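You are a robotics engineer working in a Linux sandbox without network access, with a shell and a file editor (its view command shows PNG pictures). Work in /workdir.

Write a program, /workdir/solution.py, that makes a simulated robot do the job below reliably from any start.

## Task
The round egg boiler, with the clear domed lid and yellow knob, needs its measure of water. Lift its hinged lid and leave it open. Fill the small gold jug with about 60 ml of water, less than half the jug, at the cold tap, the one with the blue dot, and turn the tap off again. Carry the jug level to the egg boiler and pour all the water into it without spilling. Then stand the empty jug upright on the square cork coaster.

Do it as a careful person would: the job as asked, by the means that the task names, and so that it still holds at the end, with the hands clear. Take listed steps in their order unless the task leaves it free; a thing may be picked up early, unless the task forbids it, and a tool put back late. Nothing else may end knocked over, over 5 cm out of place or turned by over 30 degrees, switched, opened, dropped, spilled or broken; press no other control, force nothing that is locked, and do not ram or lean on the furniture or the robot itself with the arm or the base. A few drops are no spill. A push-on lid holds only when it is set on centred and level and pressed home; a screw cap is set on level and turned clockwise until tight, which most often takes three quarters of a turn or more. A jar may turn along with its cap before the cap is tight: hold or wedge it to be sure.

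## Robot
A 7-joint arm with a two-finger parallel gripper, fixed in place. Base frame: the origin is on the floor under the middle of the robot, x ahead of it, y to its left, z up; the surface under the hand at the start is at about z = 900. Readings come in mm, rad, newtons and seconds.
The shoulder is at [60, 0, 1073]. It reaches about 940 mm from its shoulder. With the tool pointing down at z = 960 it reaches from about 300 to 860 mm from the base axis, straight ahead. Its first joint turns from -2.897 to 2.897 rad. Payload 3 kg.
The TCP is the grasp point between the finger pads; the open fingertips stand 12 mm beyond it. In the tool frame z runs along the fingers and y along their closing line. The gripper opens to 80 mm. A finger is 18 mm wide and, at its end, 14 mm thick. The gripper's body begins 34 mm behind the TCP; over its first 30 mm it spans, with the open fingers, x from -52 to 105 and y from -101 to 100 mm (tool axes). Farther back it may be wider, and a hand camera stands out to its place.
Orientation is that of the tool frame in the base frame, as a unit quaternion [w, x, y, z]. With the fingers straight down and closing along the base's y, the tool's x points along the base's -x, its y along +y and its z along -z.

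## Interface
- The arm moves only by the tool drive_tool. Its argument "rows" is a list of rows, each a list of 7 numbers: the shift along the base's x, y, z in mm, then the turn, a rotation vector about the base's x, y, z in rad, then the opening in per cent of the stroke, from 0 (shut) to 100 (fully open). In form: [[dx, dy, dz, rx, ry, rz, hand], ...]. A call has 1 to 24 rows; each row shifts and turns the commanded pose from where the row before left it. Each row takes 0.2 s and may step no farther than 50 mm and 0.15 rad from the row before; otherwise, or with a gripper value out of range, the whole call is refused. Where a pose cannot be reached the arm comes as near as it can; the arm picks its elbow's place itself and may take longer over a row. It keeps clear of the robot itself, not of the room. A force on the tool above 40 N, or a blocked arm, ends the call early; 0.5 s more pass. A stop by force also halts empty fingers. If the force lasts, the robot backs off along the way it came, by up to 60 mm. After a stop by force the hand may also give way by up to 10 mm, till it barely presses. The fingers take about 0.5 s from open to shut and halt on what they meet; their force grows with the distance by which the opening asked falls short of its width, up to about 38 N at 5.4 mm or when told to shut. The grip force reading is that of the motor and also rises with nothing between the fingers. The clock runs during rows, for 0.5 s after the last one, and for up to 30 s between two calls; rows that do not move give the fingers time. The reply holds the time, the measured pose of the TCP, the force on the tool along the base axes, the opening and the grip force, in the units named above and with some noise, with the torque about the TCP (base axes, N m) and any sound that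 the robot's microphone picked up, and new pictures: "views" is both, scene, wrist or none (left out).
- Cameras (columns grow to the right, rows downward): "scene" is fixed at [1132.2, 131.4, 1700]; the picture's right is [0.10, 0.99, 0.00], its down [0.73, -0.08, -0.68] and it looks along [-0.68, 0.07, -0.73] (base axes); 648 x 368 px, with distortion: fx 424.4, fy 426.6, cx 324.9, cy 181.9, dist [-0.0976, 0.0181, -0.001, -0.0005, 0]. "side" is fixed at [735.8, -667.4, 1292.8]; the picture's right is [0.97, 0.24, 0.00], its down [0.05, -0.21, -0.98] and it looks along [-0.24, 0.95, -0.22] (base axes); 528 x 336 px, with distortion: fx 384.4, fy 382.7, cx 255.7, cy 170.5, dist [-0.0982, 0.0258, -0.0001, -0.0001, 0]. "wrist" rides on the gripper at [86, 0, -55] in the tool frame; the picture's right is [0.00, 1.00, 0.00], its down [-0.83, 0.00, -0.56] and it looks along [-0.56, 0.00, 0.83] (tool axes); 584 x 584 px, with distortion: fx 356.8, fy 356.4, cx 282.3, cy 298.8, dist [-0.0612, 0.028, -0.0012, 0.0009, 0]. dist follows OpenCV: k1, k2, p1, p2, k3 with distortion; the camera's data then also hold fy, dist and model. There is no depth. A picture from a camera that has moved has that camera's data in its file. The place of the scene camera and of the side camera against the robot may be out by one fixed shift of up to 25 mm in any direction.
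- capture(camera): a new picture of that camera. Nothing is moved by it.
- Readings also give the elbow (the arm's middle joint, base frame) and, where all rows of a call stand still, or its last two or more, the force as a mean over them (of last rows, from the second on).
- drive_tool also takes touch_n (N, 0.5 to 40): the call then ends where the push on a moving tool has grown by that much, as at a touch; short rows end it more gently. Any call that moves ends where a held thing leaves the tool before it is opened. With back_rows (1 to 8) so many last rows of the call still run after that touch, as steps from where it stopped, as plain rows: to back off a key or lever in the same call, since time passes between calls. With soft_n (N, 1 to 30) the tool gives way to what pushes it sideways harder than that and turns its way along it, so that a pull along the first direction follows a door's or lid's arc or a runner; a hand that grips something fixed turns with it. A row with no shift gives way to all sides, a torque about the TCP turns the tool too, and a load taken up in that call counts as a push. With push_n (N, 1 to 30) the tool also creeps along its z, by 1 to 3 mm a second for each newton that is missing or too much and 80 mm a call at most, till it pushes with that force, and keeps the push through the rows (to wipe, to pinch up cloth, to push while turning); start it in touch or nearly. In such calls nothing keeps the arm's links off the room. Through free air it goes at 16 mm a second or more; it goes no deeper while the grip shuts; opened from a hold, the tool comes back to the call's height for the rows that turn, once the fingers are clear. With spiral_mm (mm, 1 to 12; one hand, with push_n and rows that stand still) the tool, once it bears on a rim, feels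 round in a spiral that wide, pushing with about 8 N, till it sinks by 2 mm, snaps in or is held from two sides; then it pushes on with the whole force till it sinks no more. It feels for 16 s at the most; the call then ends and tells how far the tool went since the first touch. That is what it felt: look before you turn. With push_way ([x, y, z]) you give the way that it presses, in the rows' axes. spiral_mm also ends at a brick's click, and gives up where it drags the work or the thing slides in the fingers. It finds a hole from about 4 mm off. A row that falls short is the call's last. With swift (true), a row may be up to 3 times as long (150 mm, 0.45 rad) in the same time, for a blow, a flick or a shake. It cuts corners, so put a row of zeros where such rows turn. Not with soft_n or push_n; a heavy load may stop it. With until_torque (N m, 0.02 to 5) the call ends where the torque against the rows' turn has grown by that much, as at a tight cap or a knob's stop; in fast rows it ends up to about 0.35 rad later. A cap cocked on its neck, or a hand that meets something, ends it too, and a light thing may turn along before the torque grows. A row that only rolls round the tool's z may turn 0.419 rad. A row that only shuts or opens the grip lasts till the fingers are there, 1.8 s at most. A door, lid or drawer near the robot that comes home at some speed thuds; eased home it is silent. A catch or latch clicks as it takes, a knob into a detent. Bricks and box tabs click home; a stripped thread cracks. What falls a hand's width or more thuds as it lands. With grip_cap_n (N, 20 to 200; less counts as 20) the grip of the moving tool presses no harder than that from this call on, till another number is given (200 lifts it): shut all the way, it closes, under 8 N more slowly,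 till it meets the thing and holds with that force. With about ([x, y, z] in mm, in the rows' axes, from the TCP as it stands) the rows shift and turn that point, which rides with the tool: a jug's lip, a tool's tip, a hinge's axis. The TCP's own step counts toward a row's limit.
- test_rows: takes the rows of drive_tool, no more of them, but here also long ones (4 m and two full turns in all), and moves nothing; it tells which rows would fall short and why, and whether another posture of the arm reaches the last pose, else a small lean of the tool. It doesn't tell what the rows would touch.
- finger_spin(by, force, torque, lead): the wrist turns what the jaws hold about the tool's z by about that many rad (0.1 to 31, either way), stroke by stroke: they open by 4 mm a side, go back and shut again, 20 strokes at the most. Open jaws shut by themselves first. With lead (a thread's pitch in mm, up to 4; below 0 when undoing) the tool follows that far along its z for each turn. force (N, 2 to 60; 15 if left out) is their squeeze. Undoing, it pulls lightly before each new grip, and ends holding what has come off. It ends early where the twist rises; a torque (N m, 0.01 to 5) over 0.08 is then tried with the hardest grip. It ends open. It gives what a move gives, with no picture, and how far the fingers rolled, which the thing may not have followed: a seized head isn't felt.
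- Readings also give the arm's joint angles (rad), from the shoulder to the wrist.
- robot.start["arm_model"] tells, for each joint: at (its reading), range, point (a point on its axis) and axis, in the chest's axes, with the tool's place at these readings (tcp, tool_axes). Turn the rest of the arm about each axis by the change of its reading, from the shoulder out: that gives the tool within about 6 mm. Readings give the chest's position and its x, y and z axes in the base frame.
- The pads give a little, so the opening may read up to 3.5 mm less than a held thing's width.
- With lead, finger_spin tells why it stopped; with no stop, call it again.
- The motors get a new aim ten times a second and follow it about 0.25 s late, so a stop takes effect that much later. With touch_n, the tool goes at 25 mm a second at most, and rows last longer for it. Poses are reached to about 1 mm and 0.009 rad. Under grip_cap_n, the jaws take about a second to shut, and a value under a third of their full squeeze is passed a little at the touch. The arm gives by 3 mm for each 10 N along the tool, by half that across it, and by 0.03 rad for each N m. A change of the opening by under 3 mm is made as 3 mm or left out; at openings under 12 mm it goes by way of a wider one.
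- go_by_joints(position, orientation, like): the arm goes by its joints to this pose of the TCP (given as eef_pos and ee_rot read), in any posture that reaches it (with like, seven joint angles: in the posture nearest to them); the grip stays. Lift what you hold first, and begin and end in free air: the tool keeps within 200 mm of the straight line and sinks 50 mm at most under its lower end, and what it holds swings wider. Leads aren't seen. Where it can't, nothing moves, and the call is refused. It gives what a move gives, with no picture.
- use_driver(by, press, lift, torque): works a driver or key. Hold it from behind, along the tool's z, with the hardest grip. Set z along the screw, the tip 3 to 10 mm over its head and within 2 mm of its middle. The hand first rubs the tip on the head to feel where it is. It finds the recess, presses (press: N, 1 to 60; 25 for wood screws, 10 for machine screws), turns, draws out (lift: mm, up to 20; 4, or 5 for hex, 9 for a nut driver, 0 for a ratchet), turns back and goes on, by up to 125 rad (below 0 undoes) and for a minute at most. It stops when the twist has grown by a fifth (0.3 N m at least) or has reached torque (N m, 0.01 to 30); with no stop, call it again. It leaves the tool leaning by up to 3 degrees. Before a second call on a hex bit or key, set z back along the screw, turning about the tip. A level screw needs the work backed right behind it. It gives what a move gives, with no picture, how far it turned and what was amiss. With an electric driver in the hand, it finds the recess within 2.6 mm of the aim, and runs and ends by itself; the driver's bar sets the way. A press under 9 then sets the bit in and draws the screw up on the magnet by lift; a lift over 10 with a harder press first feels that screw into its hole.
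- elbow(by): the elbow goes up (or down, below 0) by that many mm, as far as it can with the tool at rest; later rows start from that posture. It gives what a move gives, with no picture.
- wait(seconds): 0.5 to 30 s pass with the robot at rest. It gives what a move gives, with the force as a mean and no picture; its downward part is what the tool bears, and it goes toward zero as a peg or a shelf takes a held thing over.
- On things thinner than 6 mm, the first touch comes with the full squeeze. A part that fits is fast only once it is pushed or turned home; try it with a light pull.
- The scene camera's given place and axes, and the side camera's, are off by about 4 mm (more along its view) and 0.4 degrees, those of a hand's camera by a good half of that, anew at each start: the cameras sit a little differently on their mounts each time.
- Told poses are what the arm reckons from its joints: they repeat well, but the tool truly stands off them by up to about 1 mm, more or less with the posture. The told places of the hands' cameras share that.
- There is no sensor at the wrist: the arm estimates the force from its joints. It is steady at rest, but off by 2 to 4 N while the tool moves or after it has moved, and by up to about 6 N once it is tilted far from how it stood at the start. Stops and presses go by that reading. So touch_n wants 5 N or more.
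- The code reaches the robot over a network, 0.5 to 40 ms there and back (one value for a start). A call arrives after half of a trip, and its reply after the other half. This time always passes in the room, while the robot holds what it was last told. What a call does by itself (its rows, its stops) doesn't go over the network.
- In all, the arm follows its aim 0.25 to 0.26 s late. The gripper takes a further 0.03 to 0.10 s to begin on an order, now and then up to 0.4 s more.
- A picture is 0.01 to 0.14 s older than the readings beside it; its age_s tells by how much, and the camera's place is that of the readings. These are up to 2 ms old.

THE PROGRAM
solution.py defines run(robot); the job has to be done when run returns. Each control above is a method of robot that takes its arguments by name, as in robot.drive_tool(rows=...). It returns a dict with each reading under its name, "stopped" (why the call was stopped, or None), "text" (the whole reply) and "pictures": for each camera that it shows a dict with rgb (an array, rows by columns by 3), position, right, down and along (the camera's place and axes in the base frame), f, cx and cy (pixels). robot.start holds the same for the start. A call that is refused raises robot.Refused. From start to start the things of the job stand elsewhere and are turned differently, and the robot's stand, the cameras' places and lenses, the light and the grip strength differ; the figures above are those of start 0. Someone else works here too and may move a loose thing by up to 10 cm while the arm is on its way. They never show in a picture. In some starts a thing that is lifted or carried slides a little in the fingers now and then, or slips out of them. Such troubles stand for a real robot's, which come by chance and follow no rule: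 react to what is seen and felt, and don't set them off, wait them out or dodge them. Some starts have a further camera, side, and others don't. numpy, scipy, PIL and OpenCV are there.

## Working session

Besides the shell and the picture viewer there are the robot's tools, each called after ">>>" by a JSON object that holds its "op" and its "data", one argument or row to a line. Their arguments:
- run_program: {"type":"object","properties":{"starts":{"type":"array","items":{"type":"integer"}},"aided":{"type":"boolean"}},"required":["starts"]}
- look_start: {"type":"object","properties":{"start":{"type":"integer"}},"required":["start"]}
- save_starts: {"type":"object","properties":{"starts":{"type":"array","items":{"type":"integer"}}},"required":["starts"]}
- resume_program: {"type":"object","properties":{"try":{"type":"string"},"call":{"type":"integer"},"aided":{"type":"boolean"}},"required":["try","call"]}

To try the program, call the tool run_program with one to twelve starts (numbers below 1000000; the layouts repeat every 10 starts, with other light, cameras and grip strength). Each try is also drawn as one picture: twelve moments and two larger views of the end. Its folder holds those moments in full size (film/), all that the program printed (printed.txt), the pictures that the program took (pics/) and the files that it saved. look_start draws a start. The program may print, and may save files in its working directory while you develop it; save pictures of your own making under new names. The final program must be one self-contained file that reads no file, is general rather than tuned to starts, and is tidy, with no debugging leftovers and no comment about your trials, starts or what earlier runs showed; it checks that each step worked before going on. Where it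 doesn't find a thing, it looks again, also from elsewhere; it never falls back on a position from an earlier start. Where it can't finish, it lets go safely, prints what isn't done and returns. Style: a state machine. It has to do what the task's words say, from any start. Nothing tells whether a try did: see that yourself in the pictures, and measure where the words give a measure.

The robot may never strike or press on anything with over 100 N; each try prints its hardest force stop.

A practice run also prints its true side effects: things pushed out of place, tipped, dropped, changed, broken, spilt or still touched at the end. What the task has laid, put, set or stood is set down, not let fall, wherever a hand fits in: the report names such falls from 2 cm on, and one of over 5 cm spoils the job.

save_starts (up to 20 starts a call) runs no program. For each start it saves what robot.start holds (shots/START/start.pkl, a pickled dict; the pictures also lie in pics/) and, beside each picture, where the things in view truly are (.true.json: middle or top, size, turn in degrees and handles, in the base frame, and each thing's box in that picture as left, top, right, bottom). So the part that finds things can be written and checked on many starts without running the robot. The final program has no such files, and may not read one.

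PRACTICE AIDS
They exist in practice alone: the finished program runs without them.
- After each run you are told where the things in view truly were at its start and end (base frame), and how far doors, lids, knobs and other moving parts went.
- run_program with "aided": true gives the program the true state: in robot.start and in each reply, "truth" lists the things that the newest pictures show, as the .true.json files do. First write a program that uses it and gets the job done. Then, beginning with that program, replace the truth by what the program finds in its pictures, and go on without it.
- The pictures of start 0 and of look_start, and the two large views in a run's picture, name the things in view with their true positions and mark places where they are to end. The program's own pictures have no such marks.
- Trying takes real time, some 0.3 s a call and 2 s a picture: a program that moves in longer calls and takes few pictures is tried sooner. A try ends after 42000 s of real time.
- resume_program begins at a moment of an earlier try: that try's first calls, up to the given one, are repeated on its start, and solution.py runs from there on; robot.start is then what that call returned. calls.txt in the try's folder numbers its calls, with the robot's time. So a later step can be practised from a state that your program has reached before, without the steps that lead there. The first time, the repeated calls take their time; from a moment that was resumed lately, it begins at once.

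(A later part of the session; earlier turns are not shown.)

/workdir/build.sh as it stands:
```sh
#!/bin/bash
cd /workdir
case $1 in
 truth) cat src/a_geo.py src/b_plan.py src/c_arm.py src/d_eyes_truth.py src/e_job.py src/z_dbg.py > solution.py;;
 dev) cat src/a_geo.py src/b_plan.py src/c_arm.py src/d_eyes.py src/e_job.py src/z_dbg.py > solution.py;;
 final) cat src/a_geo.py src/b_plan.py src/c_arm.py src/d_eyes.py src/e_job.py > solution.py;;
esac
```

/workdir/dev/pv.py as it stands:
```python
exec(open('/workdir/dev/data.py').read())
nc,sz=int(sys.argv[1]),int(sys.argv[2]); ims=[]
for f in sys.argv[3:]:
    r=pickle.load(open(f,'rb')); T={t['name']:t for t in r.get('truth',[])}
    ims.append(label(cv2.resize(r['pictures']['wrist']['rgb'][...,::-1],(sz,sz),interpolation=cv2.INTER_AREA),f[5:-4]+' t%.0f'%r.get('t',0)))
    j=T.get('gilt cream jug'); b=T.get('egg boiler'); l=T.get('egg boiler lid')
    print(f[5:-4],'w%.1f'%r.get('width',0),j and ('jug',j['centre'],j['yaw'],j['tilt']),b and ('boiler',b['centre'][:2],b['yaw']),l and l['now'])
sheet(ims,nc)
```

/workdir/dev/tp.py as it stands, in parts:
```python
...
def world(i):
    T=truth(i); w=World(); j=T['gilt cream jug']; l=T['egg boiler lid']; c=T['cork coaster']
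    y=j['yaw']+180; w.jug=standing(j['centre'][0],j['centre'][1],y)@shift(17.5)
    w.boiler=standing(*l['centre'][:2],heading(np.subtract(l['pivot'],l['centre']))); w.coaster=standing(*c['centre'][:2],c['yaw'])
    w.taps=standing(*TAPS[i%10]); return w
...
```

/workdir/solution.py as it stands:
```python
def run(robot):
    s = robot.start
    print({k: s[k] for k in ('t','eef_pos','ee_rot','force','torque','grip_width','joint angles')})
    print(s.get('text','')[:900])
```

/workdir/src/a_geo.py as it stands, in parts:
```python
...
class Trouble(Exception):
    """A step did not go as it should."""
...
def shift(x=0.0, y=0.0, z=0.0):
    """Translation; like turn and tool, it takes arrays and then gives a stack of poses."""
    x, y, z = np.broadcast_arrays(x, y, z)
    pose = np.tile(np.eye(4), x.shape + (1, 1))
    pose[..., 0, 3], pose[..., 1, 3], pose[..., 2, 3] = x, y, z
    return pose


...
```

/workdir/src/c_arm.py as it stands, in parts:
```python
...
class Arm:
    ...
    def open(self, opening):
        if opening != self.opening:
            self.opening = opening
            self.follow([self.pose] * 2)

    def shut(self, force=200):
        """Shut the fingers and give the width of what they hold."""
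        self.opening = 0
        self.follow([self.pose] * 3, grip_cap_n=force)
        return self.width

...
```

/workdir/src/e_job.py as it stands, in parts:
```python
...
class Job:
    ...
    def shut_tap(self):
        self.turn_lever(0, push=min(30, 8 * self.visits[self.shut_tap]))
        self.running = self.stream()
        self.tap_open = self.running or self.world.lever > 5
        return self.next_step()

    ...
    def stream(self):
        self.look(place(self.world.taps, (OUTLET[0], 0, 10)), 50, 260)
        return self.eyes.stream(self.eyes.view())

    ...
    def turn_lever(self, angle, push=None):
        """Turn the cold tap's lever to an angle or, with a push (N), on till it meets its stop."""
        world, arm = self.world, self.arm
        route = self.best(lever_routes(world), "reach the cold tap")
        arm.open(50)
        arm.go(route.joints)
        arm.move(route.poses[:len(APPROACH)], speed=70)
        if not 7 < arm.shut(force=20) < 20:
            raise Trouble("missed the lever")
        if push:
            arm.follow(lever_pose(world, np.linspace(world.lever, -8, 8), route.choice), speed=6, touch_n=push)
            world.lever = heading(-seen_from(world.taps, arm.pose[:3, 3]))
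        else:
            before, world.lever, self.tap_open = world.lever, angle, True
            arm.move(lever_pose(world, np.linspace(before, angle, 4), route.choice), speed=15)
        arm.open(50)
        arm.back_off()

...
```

```bash
cd /workdir; python3 - <<'E'
p='src/e_job.py'; s=open(p).read()
s=s.replace('''        if not 7 < arm.shut(force=20) < 20:
            raise Trouble("missed the lever")
        if push:''','''        aimed = arm.pose
        if not 7 < arm.shut(force=20) < 20:
            raise Trouble("missed the lever")
        arm.pose = arm.measured                                   # shutting draws the hand onto the lever
        world.taps = shift(*(arm.pose - aimed)[:2, 3]) @ world.taps
        if push:''')
s=s.replace('''        self.turn_lever(0, push=min(30, 8 * self.visits[self.shut_tap]))
        self.running = self.stream()
        self.tap_open = self.running or self.world.lever > 5
''','''        """Turn the lever back to its stop, harder each time, and see that the water has stopped."""
        attempt = self.visits[self.shut_tap]
        self.turn_lever(0, push=min(30, 8 * attempt))
        self.running = self.stream()
        self.tap_open = self.running or (self.world.lever > 4 and attempt < 3)
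''')
open(p,'w').write(s)
E
./build.sh dev; ls runs/029_start74 | sed -n 30,50p | tr '\n' ' '; cat runs/029_start74/printed.txt; python3 dev/pv.py 3 400 runs/029_start74/03[6-9]*.pkl runs/029_start74/04[01]*.pkl | cut -c1-200
```

```text
029_move_jug.pkl 030_find.pkl 031_stream.pkl 032_find.pkl 033_find.pkl 034_find.pkl 035_confirm.pkl 036_confirm.pkl 037_confirm.pkl 038_confirm.pkl 039_take_jug.pkl 040_find.pkl 041_jug_has_water.pkl 042_find.pkl 043_find.pkl 044_find.pkl 045_confirm.pkl 046_confirm.pkl 047_confirm.pkl 048_confirm.pkl 049_take_jug.pkl [0 survey] survey: cannot find the taps
[32 recover] [32 survey] [41 open_lid] lid 0/-0.0 [61 open_lid] lid 34/34.5 [85 open_lid] lid 88/89.4 [90 open_tap] stream True lever 8.3/8.8 [115 fill_jug] water 60 flow 5.3 n 10 [162 gauge] seen 52 [167 shut_tap] stream False lever -2.2/-0.0 [185 pour] lid 88/89.4   ! 212.3 drive_tool stopped in row 5: the held thing left the tool; the commanded pose is now the measured one [] [-0.5, 1.6, -0.2]
pour: the arm did not get there (stopped in row 5: the held thing left the tool; the commanded pose is now the measured one)
[212 recover] [216 gauge] seen None wet True [221 pour] lid 88/89.4 [280 check] wet False lid 88/89.5 Done: about 56 ml poured.
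029_start74/036_confirm w39.8 ('jug', [422.0, 407.0, 943.0], -100.0, 0) ('boiler', [757.0, 368.0], -112.0) 89.4
029_start74/037_confirm w39.8 ('jug', [422.0, 407.0, 943.0], -100.0, 0) ('boiler', [757.0, 368.0], -112.0) 89.4
029_start74/038_confirm w39.8 ('jug', [422.0, 407.0, 943.0], -100.0, 0) ('boiler', [757.0, 368.0], -112.0) 89.4
029_start74/039_take_jug w11.6 ('jug', [423.0, 407.0, 943.0], -100.0, 0) ('boiler', [757.0, 368.0], -112.0) 89.4
029_start74/040_find w80.0 ('jug', [421.0, 396.0, 943.0], -99.0, 0) ('boiler', [757.0, 368.0], -112.0) 89.4
029_start74/041_jug_has_water w80.0 ('jug', [421.0, 396.0, 943.0], -99.0, 0) ('boiler', [757.0, 368.0], -112.0) 89.4
```

View /workdir/dev/m.png

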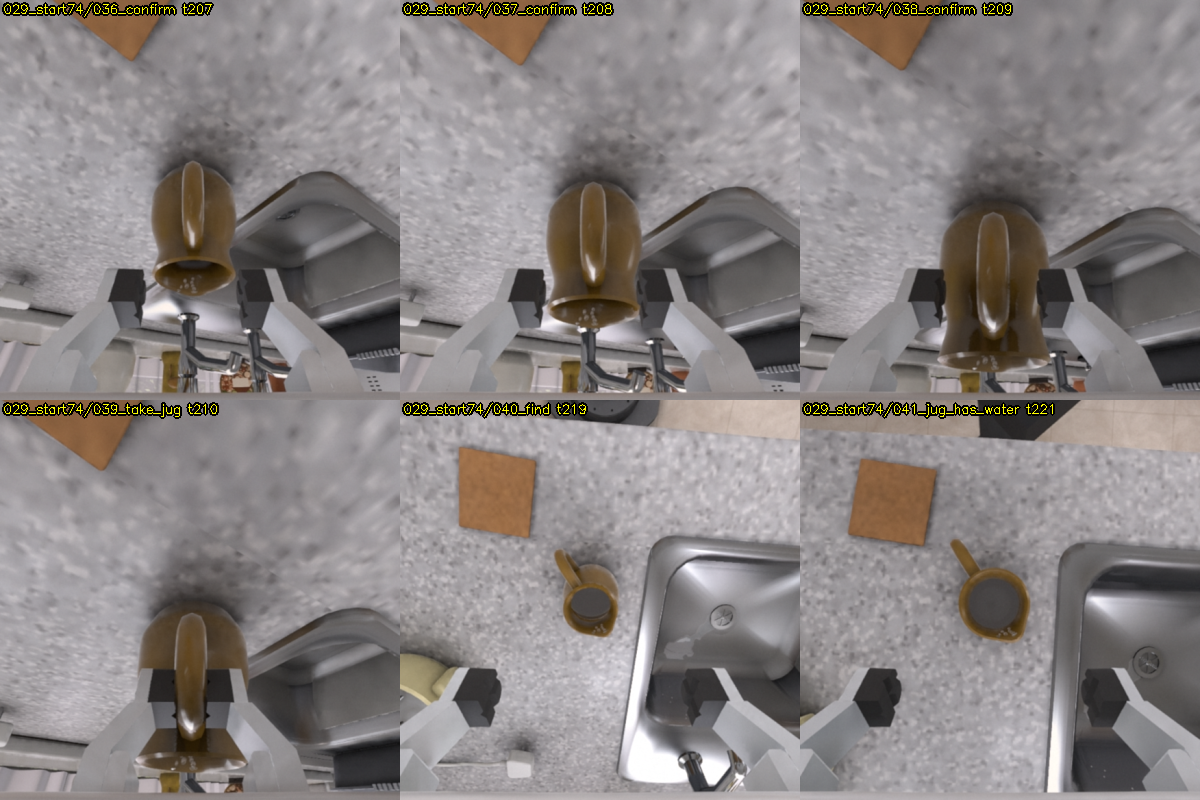

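```bash
cd /workdir; ./build.sh final; python3 - <<'E'
import ast,re,collections
s=open('solution.py').read()
L=s.split('\n')
print(len(L),'lines; longest',max(map(len,L)))
print([ (i+1,len(l)) for i,l in enumerate(L) if len(l)>115])
t=ast.parse(s)
names=collections.Counter(re.findall(r'[A-Za-z_][A-Za-z_0-9]*',s))
for n in ast.walk(t):
    ids=[]
    if isinstance(n,(ast.FunctionDef,ast.ClassDef)): ids=[n.name]
    elif isinstance(n,ast.Name) and isinstance(n.ctx,ast.Store): ids=[n.id]
    elif isinstance(n,ast.Attribute) and isinstance(n.ctx,ast.Store): ids=[n.attr]
    elif isinstance(n,ast.alias): ids=[n.asname or n.name]
    for i in ids:
        if names[i]<2: print('unused',i,n.lineno)
# unused locals / args
for f in ast.walk(t):
    if isinstance(f,ast.FunctionDef):
        st={n.id for n in ast.walk(f) if isinstance(n,ast.Name) and isinstance(n.ctx,ast.Store)}|{a.arg for a in f.args.args}
        ld={n.id for n in ast.walk(f) if isinstance(n,ast.Name) and isinstance(n.ctx,ast.Load)}
        u=st-ld-{'_','self'}
        if u: print(f.name,u)
for i,l in enumerate(L):
    if l.startswith('# ----'): print(i+1,[x for x in L[i-3:i+2]])
print(repr(s[-80:]))
E
grep -nE "open\(['\"]|pickle|truth|import" solution.py
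```

```text
1387 lines; longest 114
[]
52 ['    """A step did not go as it should."""', '', '', '# ---------------------------------------------------------------------------- geometry', '']
135 ['    return np.linalg.norm(points - a - along[..., None] * (b - a), axis=-1)', '', '', '# ---------------------------------------------------------------------------- planning', '']
358 ['        return np.where((worst_miss < 3) & (margin > 0.1) & (gaps.min(1) > 0), cost, np.inf)', '', '', '# ---------------------------------------------------------------------------- routes', '']
512 ['    return planner.rank(routes, joints, near, jug=False)', '', '', '# ---------------------------------------------------------------------------- the arm', '']
617 ['        return self.robot.capture(camera="wrist")["pictures"]["wrist"]', '', '', '# ---------------------------------------------------------------------------- seeing', '']
962 ['        return (strip > 1.12 * wall + 1)[:, 14:47].any(1).mean() > 0.3', '', '', '# ---------------------------------------------------------------------------- the job', '']
'eed=60)\n            self.lower_jug(down)\n\n\ndef run(robot):\n    Job(robot).run()\n'
8:from collections import Counter, namedtuple
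9:from contextlib import suppress
10:from itertools import compress, product
12:import cv2
13:import numpy as np
14:from scipy.optimize import minimize
15:from scipy.spatial.transform import Rotation
```

>>> {"op": "run_program", "data": {
  "starts": [100,101,102,103,104,105,106,107,108,109],
  "aided": false
}}

```text
start 100: the program ran to its end; ended at 287 s after 212 calls; force stops 0; side effects: none; picture: runs/035_start100/film.png
truly, at the start (base frame, mm): egg boiler lid middle [733.0, 177.0, 1014.0], turned to -0.0 degrees (shut 0.0, open 95.0); gilt cream jug middle [763.0, -60.0, 943.0], turned -62.0 degrees; egg boiler middle [729.0, 179.0, 935.0], turned -119.0 degrees; cork coaster middle [478.0, 52.0, 902.0], turned 56.0 degrees
truly, at the end (base frame, mm): egg boiler lid middle [846.0, 111.0, 1063.0], turned to 88.4 degrees (shut 0.0, open 95.0); gilt cream jug middle [472.0, 72.0, 948.0], turned 97.0 degrees; egg boiler middle [731.0, 180.0, 935.0], turned -121.0 degrees; cork coaster middle [478.0, 52.0, 902.0], turned 56.0 degrees; egg boiler switch middle [657.0, 238.0, 932.0], turned to 0.0 degrees (shut 0.0, open 18.0)
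truly, parts that move: egg boiler lid turns from 0 (shut) to 95 (open) degrees: -0 at the start, -0 to 88.4 on the way, 88.4 at the end; egg boiler switch turns from 0 (shut) to 18 (open) degrees: 0 at the start, 0 to 0 on the way, 0 at the end; cold tap turns from 0 (shut) to 90 (open) degrees: 0 at the start, 0 to 8.3 on the way, -0 at the end; hot tap turns from 0 (shut) to 90 (open) degrees: 0 at the start, 0 to 0 on the way, 0 at the end; third net curtain turns from -4 (shut) to 80 (open) degrees: -0 at the start, -0 to -0 on the way, -0 at the end; round mirror turns from -25 (shut) to 15 (open) degrees: -0 at the start, -0 to -0 on the way, -0 at the end; soap drawer slides from 0 (shut) to 180 (open) mm: 0 at the start, 0 to 0 on the way, 0 at the end; washer programme dial turns from 0 (shut) to 225 (open) degrees: -0 at the start, -0 to -0 on the way, -0 at the end
fill_jug: the arm did not get there (stopped in row 3: the held thing left the tool; the commanded pose is now the measured one)
check: no free way for the arm
check: no free way for the arm
check: no free way for the arm
check: no free way for the arm
check: no free way for the arm
check: no free way for the arm
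check: no free way for the arm
check: no free way for the arm
check: no free way for the arm
Not done: the last check

start 101: the program ran to its end; ended at 249 s after 170 calls; force stops 0; side effects: none; picture: runs/035_start101/film.png
truly, at the start (base frame, mm): egg boiler lid middle [365.0, 616.0, 1014.0], turned to -0.0 degrees (shut 0.0, open 95.0); gilt cream jug middle [468.0, 423.0, 943.0], turned -60.0 degrees; egg boiler middle [366.0, 612.0, 935.0], turned 12.0 degrees; cork coaster middle [316.0, 428.0, 902.0], turned -166.0 degrees; hot tap middle [-90.0, 811.0, 1035.0], turned to 0.0 degrees (shut 0.0, open 90.0); cold tap middle [100.0, 805.0, 1035.0], turned to 0.0 degrees (shut 0.0, open 90.0)
truly, at the end (base frame, mm): egg boiler lid middle [342.0, 747.0, 1062.0], turned to 88.7 degrees (shut 0.0, open 95.0); gilt cream jug middle [326.0, 410.0, 948.0], turned -61.0 degrees; egg boiler middle [368.0, 615.0, 935.0], turned 11.0 degrees; cork coaster middle [316.0, 428.0, 902.0], turned -166.0 degrees; egg boiler switch middle [374.0, 521.0, 932.0], turned to 0.0 degrees (shut 0.0, open 18.0); egg boiler cord middle [411.0, 771.0, 934.0]; cold tap middle [100.0, 805.0, 1035.0], turned to -0.0 degrees (shut 0.0, open 90.0); egg boiler plug middle [415.0, 810.0, 921.0], turned 86.0 degrees
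truly, parts that move: egg boiler lid turns from 0 (shut) to 95 (open) degrees: -0 at the start, -0 to 88.7 on the way, 88.7 at the end; hot tap turns from 0 (shut) to 90 (open) degrees: 0 at the start, 0 to 0 on the way, 0 at the end; cold tap turns from 0 (shut) to 90 (open) degrees: 0 at the start, 0 to 8.7 on the way, -0 at the end; egg boiler switch turns from 0 (shut) to 18 (open) degrees: 0 at the start, 0 to 0 on the way, 0 at the end; third net curtain turns from -4 (shut) to 80 (open) degrees: -0 at the start, -0 to -0 on the way, -0 at the end; soap drawer slides from 0 (shut) to 180 (open) mm: 0 at the start, 0 to 0 on the way, 0 at the end; round mirror turns from -25 (shut) to 15 (open) degrees: -0 at the start, -0 to -0 on the way, -0 at the end; washer programme dial turns from 0 (shut) to 225 (open) degrees: -0 at the start, -0 to -0 on the way, -0 at the end
survey: no free way for the arm
survey: no free way for the arm
survey: cannot find the coaster
Done: about 58 ml poured.

start 102: the program ran to its end; ended at 304 s after 222 calls; force stops 0; side effects: none; picture: runs/035_start102/film.png
truly, at the start (base frame, mm): egg boiler lid middle [350.0, 646.0, 1014.0], turned to -0.0 degrees (shut 0.0, open 95.0); gilt cream jug middle [453.0, 388.0, 943.0], turned -25.0 degrees; egg boiler middle [355.0, 644.0, 935.0], turned 74.0 degrees; cork coaster middle [292.0, 449.0, 904.0], turned 35.0 degrees; cold tap middle [100.0, 805.0, 1035.0], turned to 0.0 degrees (shut 0.0, open 90.0)
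truly, at the end (base frame, mm): egg boiler lid middle [218.0, 690.0, 1060.0], turned to 92.0 degrees (shut 0.0, open 95.0); gilt cream jug middle [303.0, 433.0, 949.0], turned -57.0 degrees; egg boiler middle [350.0, 646.0, 935.0], turned 71.0 degrees; cork coaster middle [292.0, 449.0, 904.0], turned 35.0 degrees; egg boiler switch middle [435.0, 605.0, 932.0], turned to 0.0 degrees (shut 0.0, open 18.0); cold tap middle [100.0, 805.0, 1035.0], turned to -0.0 degrees (shut 0.0, open 90.0); egg boiler cord middle [347.0, 774.0, 946.0]; egg boiler plug middle [410.0, 810.0, 922.0], turned 90.0 degrees
truly, parts that move: egg boiler lid turns from 0 (shut) to 95 (open) degrees: -0 at the start, -0 to 92 on the way, 92 at the end; cold tap turns from 0 (shut) to 90 (open) degrees: 0 at the start, 0 to 9.2 on the way, -0 at the end; egg boiler switch turns from 0 (shut) to 18 (open) degrees: 0 at the start, 0 to 0 on the way, 0 at the end; hot tap turns from 0 (shut) to 90 (open) degrees: 0 at the start, 0 to 0 on the way, 0 at the end; third net curtain turns from -4 (shut) to 80 (open) degrees: -0 at the start, -0 to -0 on the way, -0 at the end; round mirror turns from -25 (shut) to 15 (open) degrees: -0 at the start, -0 to -0 on the way, -0 at the end; soap drawer slides from 0 (shut) to 180 (open) mm: 0 at the start, 0 to 0 on the way, 0 at the end
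fill_jug: no water is felt to get into the jug
Done: about 55 ml poured.

start 103: the program ran to its end; ended at 240 s after 170 calls; force stops 0; side effects: none; picture: runs/035_start103/film.png
truly, at the start (base frame, mm): egg boiler lid middle [565.0, -583.0, 1014.0], turned to -0.0 degrees (shut 0.0, open 95.0); gilt cream jug middle [258.0, -698.0, 943.0], turned -168.0 degrees; egg boiler middle [561.0, -582.0, 935.0], turned -96.0 degrees; cork coaster middle [258.0, -527.0, 902.0], turned 163.0 degrees
truly, at the end (base frame, mm): egg boiler lid middle [698.0, -599.0, 1061.0], turned to 90.4 degrees (shut 0.0, open 95.0); gilt cream jug middle [262.0, -521.0, 948.0], turned 50.0 degrees; egg boiler middle [562.0, -586.0, 935.0], turned -96.0 degrees; cork coaster middle [258.0, -527.0, 902.0], turned 163.0 degrees; egg boiler switch middle [470.0, -564.0, 932.0], turned to 0.0 degrees (shut 0.0, open 18.0); cold tap middle [705.0, -300.0, 1035.0], turned to -0.0 degrees (shut 0.0, open 90.0); egg boiler plug middle [710.0, -612.0, 921.0], turned 0.0 degrees; egg boiler cord middle [678.0, -679.0, 923.0]; tied bunch of daffodils middle [918.0, -373.0, 1087.0], turned 0.0 degrees
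truly, parts that move: egg boiler lid turns from 0 (shut) to 95 (open) degrees: -0 at the start, -0 to 90.4 on the way, 90.4 at the end; hot tap turns from 0 (shut) to 90 (open) degrees: 0 at the start, 0 to 0 on the way, 0 at the end; cold tap turns from 0 (shut) to 90 (open) degrees: 0 at the start, 0 to 9.3 on the way, -0 at the end; third net curtain turns from -4 (shut) to 80 (open) degrees: -0 at the start, -0 to -0 on the way, -0 at the end; egg boiler switch turns from 0 (shut) to 18 (open) degrees: 0 at the start, 0 to 0 on the way, 0 at the end; soap drawer slides from 0 (shut) to 180 (open) mm: 0 at the start, 0 to 0 on the way, 0 at the end; round mirror turns from -25 (shut) to 15 (open) degrees: -0 at the start, -0 to -0 on the way, -0 at the end; second net curtain turns from -4 (shut) to 80 (open) degrees: -0 at the start, -0 to -0 on the way, -0 at the end
Done: about 55 ml poured.

start 104: the program ran to its end; ended at 274 s after 193 calls; force stops 0; side effects: none; picture: runs/035_start104/film.png
truly, at the start (base frame, mm): egg boiler lid middle [762.0, 368.0, 1014.0], turned to -0.0 degrees (shut 0.0, open 95.0); gilt cream jug middle [589.0, 132.0, 943.0], turned -31.0 degrees; egg boiler middle [758.0, 369.0, 935.0], turned -115.0 degrees; cork coaster middle [434.0, 248.0, 902.0], turned 39.0 degrees
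truly, at the end (base frame, mm): egg boiler lid middle [881.0, 314.0, 1062.0], turned to 89.2 degrees (shut 0.0, open 95.0); gilt cream jug middle [445.0, 233.0, 948.0], turned -56.0 degrees; egg boiler middle [758.0, 372.0, 935.0], turned -115.0 degrees; cork coaster middle [434.0, 248.0, 902.0], turned 39.0 degrees; egg boiler switch middle [679.0, 423.0, 932.0], turned to 0.0 degrees (shut 0.0, open 18.0); egg boiler cord middle [855.0, 443.0, 915.0]; egg boiler plug middle [721.0, 566.0, 922.0], turned 45.0 degrees; kitchen roll middle [1029.0, 230.0, 1026.0], turned 45.0 degrees
truly, parts that move: egg boiler lid turns from 0 (shut) to 95 (open) degrees: -0 at the start, -0 to 89.2 on the way, 89.2 at the end; cold tap turns from 0 (shut) to 90 (open) degrees: 0 at the start, 0 to 7.9 on the way, -0 at the end; hot tap turns from 0 (shut) to 90 (open) degrees: 0 at the start, 0 to 0 on the way, 0 at the end; egg boiler switch turns from 0 (shut) to 18 (open) degrees: 0 at the start, 0 to 0 on the way, 0 at the end; round mirror turns from -25 (shut) to 15 (open) degrees: -0 at the start, -0 to -0 on the way, -0 at the end; soap drawer slides from 0 (shut) to 180 (open) mm: 0 at the start, 0 to 0 on the way, 0 at the end; washer programme dial turns from 0 (shut) to 225 (open) degrees: -0 at the start, -0 to -0 on the way, -0 at the end; third net curtain turns from -4 (shut) to 80 (open) degrees: -0 at the start, -0 to -0 on the way, -0 at the end
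survey: cannot find the taps
Done: about 60 ml poured.

start 105: the program ran to its end; ended at 234 s after 168 calls; force stops 0; side effects: none; picture: runs/035_start105/film.png
truly, at the start (base frame, mm): egg boiler lid middle [540.0, 585.0, 1014.0], turned to -0.0 degrees (shut 0.0, open 95.0); gilt cream jug middle [567.0, 387.0, 943.0], turned -32.0 degrees; egg boiler middle [544.0, 584.0, 935.0], turned 77.0 degrees; cork coaster middle [233.0, 386.0, 902.0], turned -90.0 degrees
truly, at the end (base frame, mm): egg boiler lid middle [401.0, 620.0, 1057.0], turned to 94.9 degrees (shut 0.0, open 95.0); gilt cream jug middle [246.0, 399.0, 948.0], turned 36.0 degrees; egg boiler middle [541.0, 586.0, 935.0], turned 76.0 degrees; cork coaster middle [233.0, 386.0, 902.0], turned -90.0 degrees; egg boiler cord middle [397.0, 667.0, 922.0]; egg boiler switch middle [629.0, 552.0, 932.0], turned to 0.0 degrees (shut 0.0, open 18.0); egg boiler plug middle [368.0, 760.0, 920.0], turned 88.0 degrees
truly, parts that move: egg boiler lid turns from 0 (shut) to 95 (open) degrees: -0 at the start, -0 to 94.9 on the way, 94.9 at the end; cold tap turns from 0 (shut) to 90 (open) degrees: 0 at the start, 0 to 8.2 on the way, -0 at the end; hot tap turns from 0 (shut) to 90 (open) degrees: 0 at the start, 0 to 0 on the way, 0 at the end; third net curtain turns from -4 (shut) to 80 (open) degrees: -0 at the start, -0 to -0 on the way, -0 at the end; egg boiler switch turns from 0 (shut) to 18 (open) degrees: 0 at the start, 0 to 0 on the way, 0 at the end; round mirror turns from -25 (shut) to 15 (open) degrees: -0 at the start, -0 to -0 on the way, -0 at the end; washer programme dial turns from 0 (shut) to 225 (open) degrees: -0 at the start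, -0 to -0 on the way, -0 at the end; soap drawer slides from 0 (shut) to 180 (open) mm: 0 at the start, 0 to 0 on the way, 0 at the end
Done: about 55 ml poured.

start 106: the program ran to its end; ended at 251 s after 175 calls; force stops 0; side effects: none; picture: runs/035_start106/film.png
truly, at the start (base frame, mm): egg boiler lid middle [554.0, 437.0, 1014.0], turned to -0.0 degrees (shut 0.0, open 95.0); gilt cream jug middle [297.0, 351.0, 943.0], turned -46.0 degrees; egg boiler middle [550.0, 437.0, 935.0], turned -88.0 degrees; cork coaster middle [143.0, 354.0, 902.0], turned 155.0 degrees
truly, at the end (base frame, mm): egg boiler lid middle [686.0, 439.0, 1063.0], turned to 88.4 degrees (shut 0.0, open 95.0); gilt cream jug middle [129.0, 363.0, 948.0], turned 137.0 degrees; egg boiler middle [552.0, 437.0, 935.0], turned -89.0 degrees; cork coaster middle [143.0, 354.0, 902.0], turned 155.0 degrees; egg boiler switch middle [458.0, 448.0, 932.0], turned to 0.0 degrees (shut 0.0, open 18.0); kitchen roll middle [817.0, 301.0, 1026.0], turned 45.0 degrees; egg boiler cord middle [654.0, 543.0, 916.0]; egg boiler plug middle [509.0, 637.0, 922.0], turned 45.0 degrees; round mirror middle [760.0, 718.0, 1151.0], turned to -0.0 degrees (shut -25.0, open 15.0); kitchen roll holder middle [817.0, 301.0, 1057.0], turned 45.0 degrees
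truly, parts that move: egg boiler lid turns from 0 (shut) to 95 (open) degrees: -0 at the start, -0 to 88.4 on the way, 88.4 at the end; egg boiler switch turns from 0 (shut) to 18 (open) degrees: 0 at the start, 0 to 0 on the way, 0 at the end; cold tap turns from 0 (shut) to 90 (open) degrees: 0 at the start, 0 to 8.7 on the way, -0 at the end; hot tap turns from 0 (shut) to 90 (open) degrees: 0 at the start, 0 to 0 on the way, 0 at the end; round mirror turns from -25 (shut) to 15 (open) degrees: -0 at the start, -0 to -0 on the way, -0 at the end; soap drawer slides from 0 (shut) to 180 (open) mm: 0 at the start, 0 to 0 on the way, 0 at the end; second net curtain turns from -4 (shut) to 80 (open) degrees: -0 at the start, -0 to -0 on the way, -0 at the end; third net curtain turns from -4 (shut) to 80 (open) degrees: -0 at the start, -0 to -0 on the way, -0 at the end
survey: cannot find the taps, coaster
Done: about 60 ml poured.

start 107: the program ran to its end; ended at 249 s after 171 calls; force stops 0; side effects: none; picture: runs/035_start107/film.png
truly, at the start (base frame, mm): egg boiler lid middle [640.0, 354.0, 1014.0], turned to -0.0 degrees (shut 0.0, open 95.0); gilt cream jug middle [469.0, 94.0, 943.0], turned 113.0 degrees; egg boiler middle [637.0, 357.0, 935.0], turned -137.0 degrees; cork coaster middle [385.0, 302.0, 902.0], turned 17.0 degrees; egg boiler switch middle [582.0, 434.0, 932.0], turned to 0.0 degrees (shut 0.0, open 18.0); cold tap middle [499.0, 711.0, 1035.0], turned to 0.0 degrees (shut 0.0, open 90.0)
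truly, at the end (base frame, mm): egg boiler lid middle [737.0, 259.0, 1061.0], turned to 90.2 degrees (shut 0.0, open 95.0); gilt cream jug middle [400.0, 286.0, 948.0], turned -47.0 degrees; egg boiler middle [640.0, 355.0, 935.0], turned -135.0 degrees; cork coaster middle [385.0, 302.0, 902.0], turned 18.0 degrees; egg boiler switch middle [582.0, 429.0, 932.0], turned to 0.0 degrees (shut 0.0, open 18.0); egg boiler cord middle [793.0, 355.0, 916.0]; egg boiler plug middle [721.0, 496.0, 922.0], turned 46.0 degrees
truly, parts that move: egg boiler lid turns from 0 (shut) to 95 (open) degrees: -0 at the start, -0 to 90.2 on the way, 90.2 at the end; egg boiler switch turns from 0 (shut) to 18 (open) degrees: 0 at the start, 0 to 0 on the way, 0 at the end; cold tap turns from 0 (shut) to 90 (open) degrees: 0 at the start, 0 to 8.5 on the way, -0 at the end; hot tap turns from 0 (shut) to 90 (open) degrees: 0 at the start, 0 to 0 on the way, 0 at the end; third net curtain turns from -4 (shut) to 80 (open) degrees: -0 at the start, -0 to -0 on the way, -0 at the end; round mirror turns from -25 (shut) to 15 (open) degrees: -0 at the start, -0 to -0 on the way, -0 at the end; soap drawer slides from 0 (shut) to 180 (open) mm: 0 at the start, 0 to 0 on the way, 0 at the end; washer programme dial turns from 0 (shut) to 225 (open) degrees: -0 at the start, -0 to -0 on the way, -0 at the end
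Done: about 56 ml poured.

start 108: the program ran to its end; ended at 282 s after 199 calls; force stops 0; side effects: none; picture: runs/035_start108/film.png
truly, at the start (base frame, mm): egg boiler lid middle [511.0, 602.0, 1014.0], turned to -0.0 degrees (shut 0.0, open 95.0); gilt cream jug middle [684.0, 494.0, 943.0], turned -92.0 degrees; egg boiler middle [510.0, 598.0, 935.0], turned -12.0 degrees; cork coaster middle [464.0, 317.0, 902.0], turned 154.0 degrees; egg boiler switch middle [479.0, 509.0, 932.0], turned to 0.0 degrees (shut 0.0, open 18.0)
truly, at the end (base frame, mm): egg boiler lid middle [540.0, 732.0, 1062.0], turned to 89.6 degrees (shut 0.0, open 95.0); gilt cream jug middle [476.0, 308.0, 948.0], turned -22.0 degrees; egg boiler middle [512.0, 599.0, 935.0], turned -12.0 degrees; cork coaster middle [464.0, 317.0, 902.0], turned 154.0 degrees; egg boiler switch middle [481.0, 510.0, 932.0], turned to 0.0 degrees (shut 0.0, open 18.0); egg boiler plug middle [462.0, 760.0, 921.0], turned 91.0 degrees; egg boiler cord middle [570.0, 756.0, 949.0]; cold tap middle [150.0, 755.0, 1035.0], turned to -0.0 degrees (shut 0.0, open 90.0)
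truly, parts that move: egg boiler lid turns from 0 (shut) to 95 (open) degrees: -0 at the start, -0 to 89.6 on the way, 89.6 at the end; egg boiler switch turns from 0 (shut) to 18 (open) degrees: 0 at the start, 0 to 0 on the way, 0 at the end; hot tap turns from 0 (shut) to 90 (open) degrees: 0 at the start, 0 to 0 on the way, 0 at the end; cold tap turns from 0 (shut) to 90 (open) degrees: 0 at the start, 0 to 8.3 on the way, -0 at the end; third net curtain turns from -4 (shut) to 80 (open) degrees: -0 at the start, -0 to -0 on the way, -0 at the end; round mirror turns from -25 (shut) to 15 (open) degrees: -0 at the start, -0 to -0 on the way, -0 at the end; second net curtain turns from -4 (shut) to 80 (open) degrees: -0 at the start, -0 to -0 on the way, -0 at the end; soap drawer slides from 0 (shut) to 180 (open) mm: 0 at the start, 0 to 0 on the way, 0 at the end
pour: the arm did not get there (stopped in row 6: the held thing left the tool; the commanded pose is now the measured one)
Done: about 54 ml poured.

start 109: the program ran to its end; ended at 282 s after 212 calls; force stops 0; side effects: none; picture: runs/035_start109/film.png
truly, at the start (base frame, mm): egg boiler lid middle [527.0, -568.0, 1014.0], turned to -0.0 degrees (shut 0.0, open 95.0); gilt cream jug middle [371.0, -813.0, 943.0], turned -179.0 degrees; egg boiler middle [523.0, -566.0, 935.0], turned -105.0 degrees; cork coaster middle [333.0, -596.0, 902.0], turned 143.0 degrees; hot tap middle [761.0, -160.0, 1035.0], turned to 0.0 degrees (shut 0.0, open 90.0); dish rack middle [575.0, 185.0, 938.0], turned 0.0 degrees
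truly, at the end (base frame, mm): egg boiler lid middle [656.0, -599.0, 1061.0], turned to 90.8 degrees (shut 0.0, open 95.0); gilt cream jug middle [334.0, -576.0, 948.0], turned 84.0 degrees; egg boiler middle [523.0, -565.0, 935.0], turned -105.0 degrees; cork coaster middle [333.0, -596.0, 902.0], turned 143.0 degrees; egg boiler switch middle [435.0, -529.0, 932.0], turned to 0.0 degrees (shut 0.0, open 18.0); cold tap middle [755.0, -350.0, 1035.0], turned to -0.0 degrees (shut 0.0, open 90.0); egg boiler cord middle [695.0, -694.0, 909.0]
truly, parts that move: egg boiler lid turns from 0 (shut) to 95 (open) degrees: -0 at the start, -0 to 90.8 on the way, 90.8 at the end; hot tap turns from 0 (shut) to 90 (open) degrees: 0 at the start, 0 to 0 on the way, 0 at the end; window microwave power dial turns from 0 (shut) to 180 (open) degrees: 180 at the start, 180 to 180 on the way, 180 at the end; window microwave timer turns from 0 (shut) to 200 (open) degrees: -0 at the start, -0 to -0 on the way, -0 at the end; cold tap turns from 0 (shut) to 90 (open) degrees: 0 at the start, 0 to 7.8 on the way, -0 at the end; third net curtain turns from -4 (shut) to 80 (open) degrees: -0 at the start, -0 to -0 on the way, -0 at the end; egg boiler switch turns from 0 (shut) to 18 (open) degrees: 0 at the start, 0 to 0 on the way, 0 at the end; soap drawer slides from 0 (shut) to 180 (open) mm: 0 at the start, 0 to 0 on the way, 0 at the end
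fill_jug: the jug has been moved
Done: about 65 ml poured.
```

View /workdir/runs/035_start100/film.png

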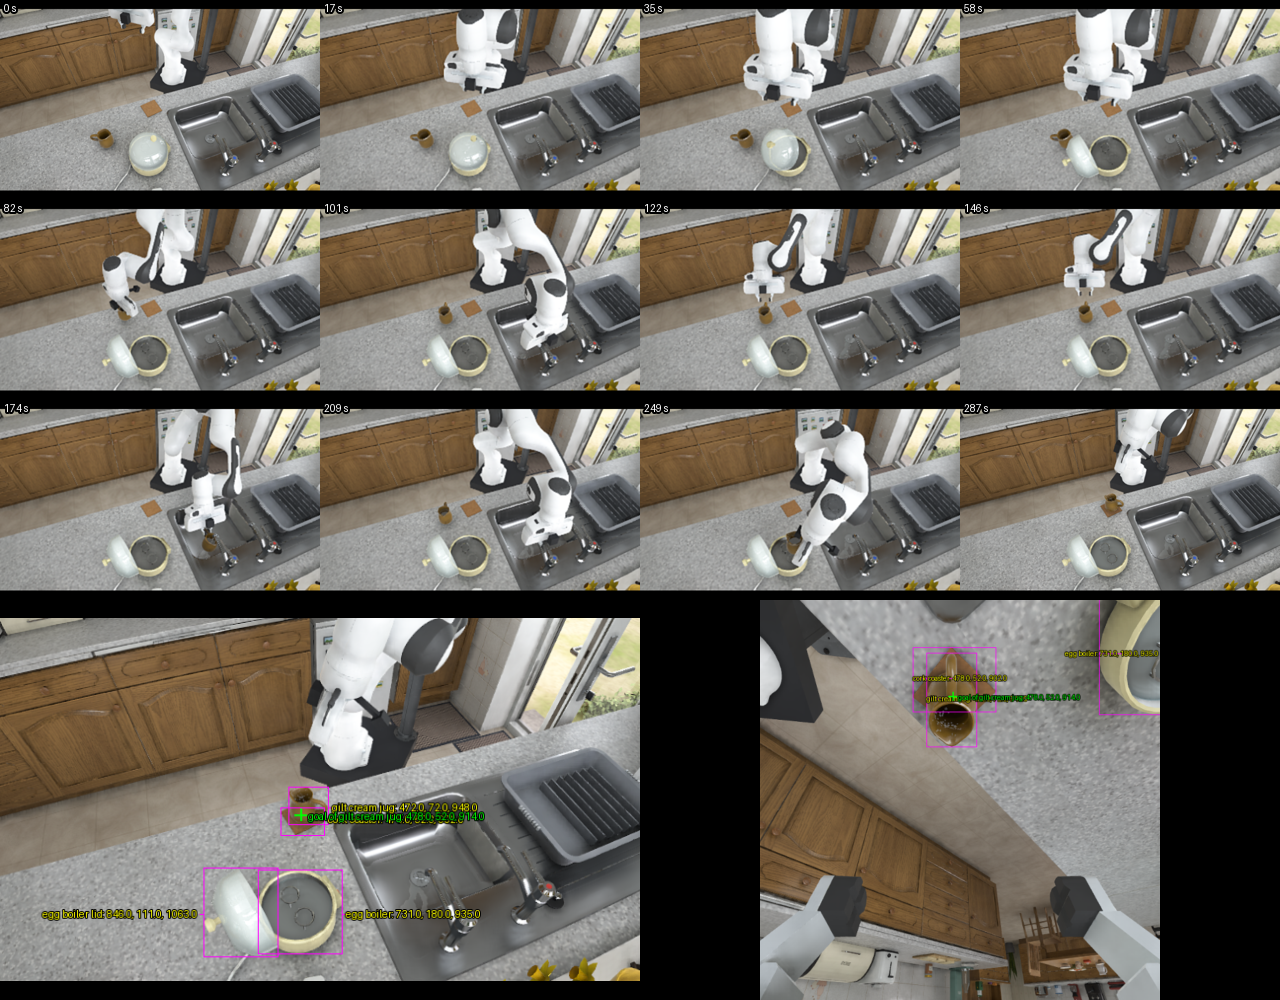

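```bash
cd /workdir; ls runs/035_start100 runs/035_start100/pics | tr '\n' ' ' | cut -c1-1500; echo; tail -32 runs/035_start100/calls.txt | tr '\n' ';'; echo; head -30 runs/035_start101/calls.txt | tr '\n' ';'; cat runs/035_start100/pics/$(ls runs/035_start100/pics | grep json | tail -1)
```

```text
runs/035_start100: calls.txt film film.png pics printed.txt solution.py  runs/035_start100/pics: 000_scene.json 000_scene.png 000_side.json 000_side.png 000_wrist.json 000_wrist.png 002_wrist.json 002_wrist.png 005_wrist.json 005_wrist.png 008_wrist.json 008_wrist.png 012_wrist.json 012_wrist.png 017_wrist.json 017_wrist.png 019_wrist.json 019_wrist.png 022_wrist.json 022_wrist.png 024_wrist.json 024_wrist.png 033_wrist.json 033_wrist.png 045_wrist.json 045_wrist.png 047_wrist.json 047_wrist.png 049_wrist.json 049_wrist.png 053_wrist.json 053_wrist.png 055_wrist.json 055_wrist.png 057_wrist.json 057_wrist.png 059_wrist.json 059_wrist.png 062_wrist.json 062_wrist.png 064_wrist.json 064_wrist.png 067_wrist.json 067_wrist.png 069_wrist.json 069_wrist.png 075_wrist.json 075_wrist.png 089_wrist.json 089_wrist.png 092_wrist.json 092_wrist.png 098_wrist.json 098_wrist.png 100_wrist.json 100_wrist.png 103_wrist.json 103_wrist.png 105_wrist.json 105_wrist.png 107_wrist.json 107_wrist.png 116_wrist.json 116_wrist.png 118_wrist.json 118_wrist.png 121_wrist.json 121_wrist.png 126_wrist.json 126_wrist.png 129_wrist.json 129_wrist.png 131_wrist.json 131_wrist.png 133_wrist.json 133_wrist.png 135_wrist.json 135_wrist.png 137_wrist.json 137_wrist.png 140_wrist.json 140_wrist.png 142_wrist.json 142_wrist.png 164_wrist.json 164_wrist.png 166_wrist.json 166_wrist.png 169_wrist.json 169_wrist.png 171_wrist.json 171_wrist.png 179_wrist.json 179_wrist.png 191_wrist.json 191_wrist.png 194_wrist.jso

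181 238.9 s capture;182 240.2 s drive_tool;183 240.2 s capture;184 241.7 s drive_tool;185 241.7 s capture;186 244.3 s drive_tool;187 244.4 s capture;188 248.8 s drive_tool;189 248.8 s capture;190 248.9 s capture;191 251.7 s drive_tool;192 254.0 s drive_tool;193 256.1 s drive_tool;194 258.2 s drive_tool;195 260.4 s drive_tool;196 262.9 s drive_tool;197 268.2 s drive_tool;198 268.9 s drive_tool;199 270.2 s drive_tool;200 270.2 s capture;201 274.9 s drive_tool;202 274.9 s capture;203 275.1 s capture;204 276.1 s drive_tool;205 276.1 s capture;206 279.2 s drive_tool;207 280.3 s drive_tool;208 281.6 s drive_tool;209 282.8 s drive_tool;210 284.2 s drive_tool;211 285.8 s drive_tool;212 287.3 s drive_tool;
1 1.0 s drive_tool;2 4.3 s go_by_joints;3 4.3 s capture;4 7.5 s go_by_joints;5 7.6 s capture;6 10.3 s go_by_joints;7 10.3 s capture;8 13.1 s go_by_joints;9 14.7 s go_by_joints;10 14.8 s capture;11 16.3 s go_by_joints;12 17.8 s go_by_joints;13 20.1 s go_by_joints;14 21.8 s go_by_joints;15 21.8 s capture;16 24.1 s go_by_joints;17 25.9 s go_by_joints;18 25.9 s capture;19 28.3 s drive_tool;20 30.1 s go_by_joints;21 30.8 s drive_tool;22 30.9 s capture;23 32.1 s drive_tool;24 32.1 s capture;25 33.2 s drive_tool;26 33.2 s capture;27 34.5 s drive_tool;28 34.5 s capture;29 37.0 s drive_tool;30 39.9 s drive_tool;{"position": [460.3, 195.9, 1022.7], "right": [0.9919, 0.1267, 0.0019], "down": [0.0816, -0.6503, 0.7552], "along": [0.0969, -0.749, -0.6555], "f": 356.8, "cx": 282.3, "cy": 298.8, "fy": 356.4, "dist": [-0.0612, 0.028, -0.0012, 0.0009, 0], "model": "radial", "age_s": 0.024}
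```

```bash
cd /workdir; cp solution.py dev/solution_final_035.py; cat > solution.py <<'E'
import pickle
def run(robot):
    pickle.dump(dict(robot.start), open('state.pkl', 'wb'))
    print(robot.start['joint angles'], robot.start['eef_pos'], robot.start['ee_rot'])
E
cat dev/data.py | head -60
```

```text
import sys,glob,pickle,json,os; sys.path.insert(0,'/workdir/dev')
import numpy as np, cv2
exec(open('/workdir/src/a_geo.py').read()+open('/workdir/src/b_plan.py').read())
np.set_printoptions(precision=2,suppress=True,linewidth=200)
def poses(T):
    w={}
    if 'gilt cream jug' in T:
        j=T['gilt cream jug']; w['jug']=standing(*j['centre'][:2],j['yaw']+180,j['foot_top_z'][0])@shift(17.5); w['tilt']=j['tilt']
    if 'egg boiler lid' in T:
        l=T['egg boiler lid']; w['boiler']=standing(*l['pivot'][:2],heading(np.array(l['axis']))-90)@shift(-90); w['lid']=l['now']
    if 'cork coaster' in T:
        c=T['cork coaster']; w['coaster']=standing(*c['centre'][:2],c['yaw'],c['foot_top_z'][0])
    if 'cold tap' in T:
        t=T['cold tap']; w['taps']=standing(*t['pivot'][:2],45*round((heading(np.subtract(t['pivot'],t['handles'][0]))-t['now'])/45)); w['lever']=t['now']
    return w
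def frames(pat='01[2-9]_*',tags=None):
    for d in sorted(glob.glob('/workdir/runs/'+pat)):
        T={}
        for f in sorted(glob.glob(d+'/[0-9][0-9][0-9]_*.pkl')):
            r=pickle.load(open(f,'rb'))
            if 'tag' not in r: continue
            for t in r.get('truth',[]): T[t['name']]=t
            if 'wrist' not in r['pictures'] or (tags and r['tag'] not in tags): continue
            yield f[14:-4], r['pictures']['wrist'], poses(T), {t['name'] for t in r.get('truth',[])}, r
def shots():
    from lay import truth
    for i in sorted(int(x) for x in os.listdir('/workdir/shots')):
        s=pickle.load(open(f'/workdir/shots/{i}/start.pkl','rb'))
        seen={t['name'] for t in json.load(open(f'/workdir/shots/{i}/pics/000_wrist.true.json'))['things']}
        yield f'shot{i}', s['pictures']['wrist'], poses(truth(i)), seen, s
def sheet(ims,nc,out='/workdir/dev/m.png'):
    H=max(i.shape[0] for i in ims);W=max(i.shape[1] for i in ims)
    ims=[np.pad(i,((0,H-i.shape[0]),(0,W-i.shape[1]),(0,0))) for i in ims]
    while len(ims)%nc: ims.append(ims[0]*0)
    cv2.imwrite(out,np.vstack([np.hstack(ims[j:j+nc]) for j in range(0,len(ims),nc)]))
def label(im,s):
    im=np.ascontiguousarray(im)
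    for k,l in enumerate(s.split('\n')): cv2.putText(im,l,(3,13+14*k),0,.42,(0,0,0),3); cv2.putText(im,l,(3,13+14*k),0,.42,(0,255,255),1)
    return im
```

>>> {"op": "save_starts", "data": {
  "starts": [100,101,102]
}}

```text
shots/100: start.pkl, pics/000_scene.true.json, pics/000_wrist.true.json, pics/000_side.true.json
shots/101: start.pkl, pics/000_scene.true.json, pics/000_wrist.true.json, pics/000_side.true.json
shots/102: start.pkl, pics/000_scene.true.json, pics/000_wrist.true.json, pics/000_side.true.json
```

>>> {"op": "resume_program", "data": {
  "try": "runs/035_start100",
  "call": 208
}}

```text
start 100: the program ran to its end; ended at 282 s after 0 calls; force stops 0; side effects: none; picture: runs/037_start100/film.png
truly, at the start (base frame, mm): egg boiler lid middle [733.0, 177.0, 1014.0], turned to -0.0 degrees (shut 0.0, open 95.0); gilt cream jug middle [763.0, -60.0, 943.0], turned -62.0 degrees; egg boiler middle [729.0, 179.0, 935.0], turned -119.0 degrees; cork coaster middle [478.0, 52.0, 902.0], turned 56.0 degrees
truly, at the end (base frame, mm): egg boiler lid middle [846.0, 111.0, 1063.0], turned to 88.4 degrees (shut 0.0, open 95.0); gilt cream jug middle [472.0, 72.0, 948.0], turned 97.0 degrees; egg boiler middle [731.0, 180.0, 935.0], turned -121.0 degrees; cork coaster middle [478.0, 52.0, 902.0], turned 56.0 degrees; egg boiler switch middle [657.0, 238.0, 932.0], turned to 0.0 degrees (shut 0.0, open 18.0); cold tap middle [640.0, 499.0, 1035.0], turned to -0.0 degrees (shut 0.0, open 90.0); egg boiler plug middle [862.0, 283.0, 922.0], turned 45.0 degrees
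truly, parts that move: egg boiler lid turns from 0 (shut) to 95 (open) degrees: -0 at the start, -0 to 88.4 on the way, 88.4 at the end; egg boiler switch turns from 0 (shut) to 18 (open) degrees: 0 at the start, 0 to 0 on the way, 0 at the end; cold tap turns from 0 (shut) to 90 (open) degrees: 0 at the start, 0 to 8.3 on the way, -0 at the end; hot tap turns from 0 (shut) to 90 (open) degrees: 0 at the start, 0 to 0 on the way, 0 at the end; soap drawer slides from 0 (shut) to 180 (open) mm: 0 at the start, 0 to 0 on the way, 0 at the end; round mirror turns from -25 (shut) to 15 (open) degrees: -0 at the start, -0 to -0 on the way, -0 at the end; washer programme dial turns from 0 (shut) to 225 (open) degrees: -0 at the start, -0 to -0 on the way, -0 at the end; washer power key slides from 0 (shut) to 3 (open) mm: -0 at the start, -0 to -0 on the way, -0 at the end
[-0.908, -0.859, 1.14, 2.416, 0.538, 1.203, 1.299] [468.5, 121.5, 1060.1] [0.099, 0.655, 0.744, -0.085]
```

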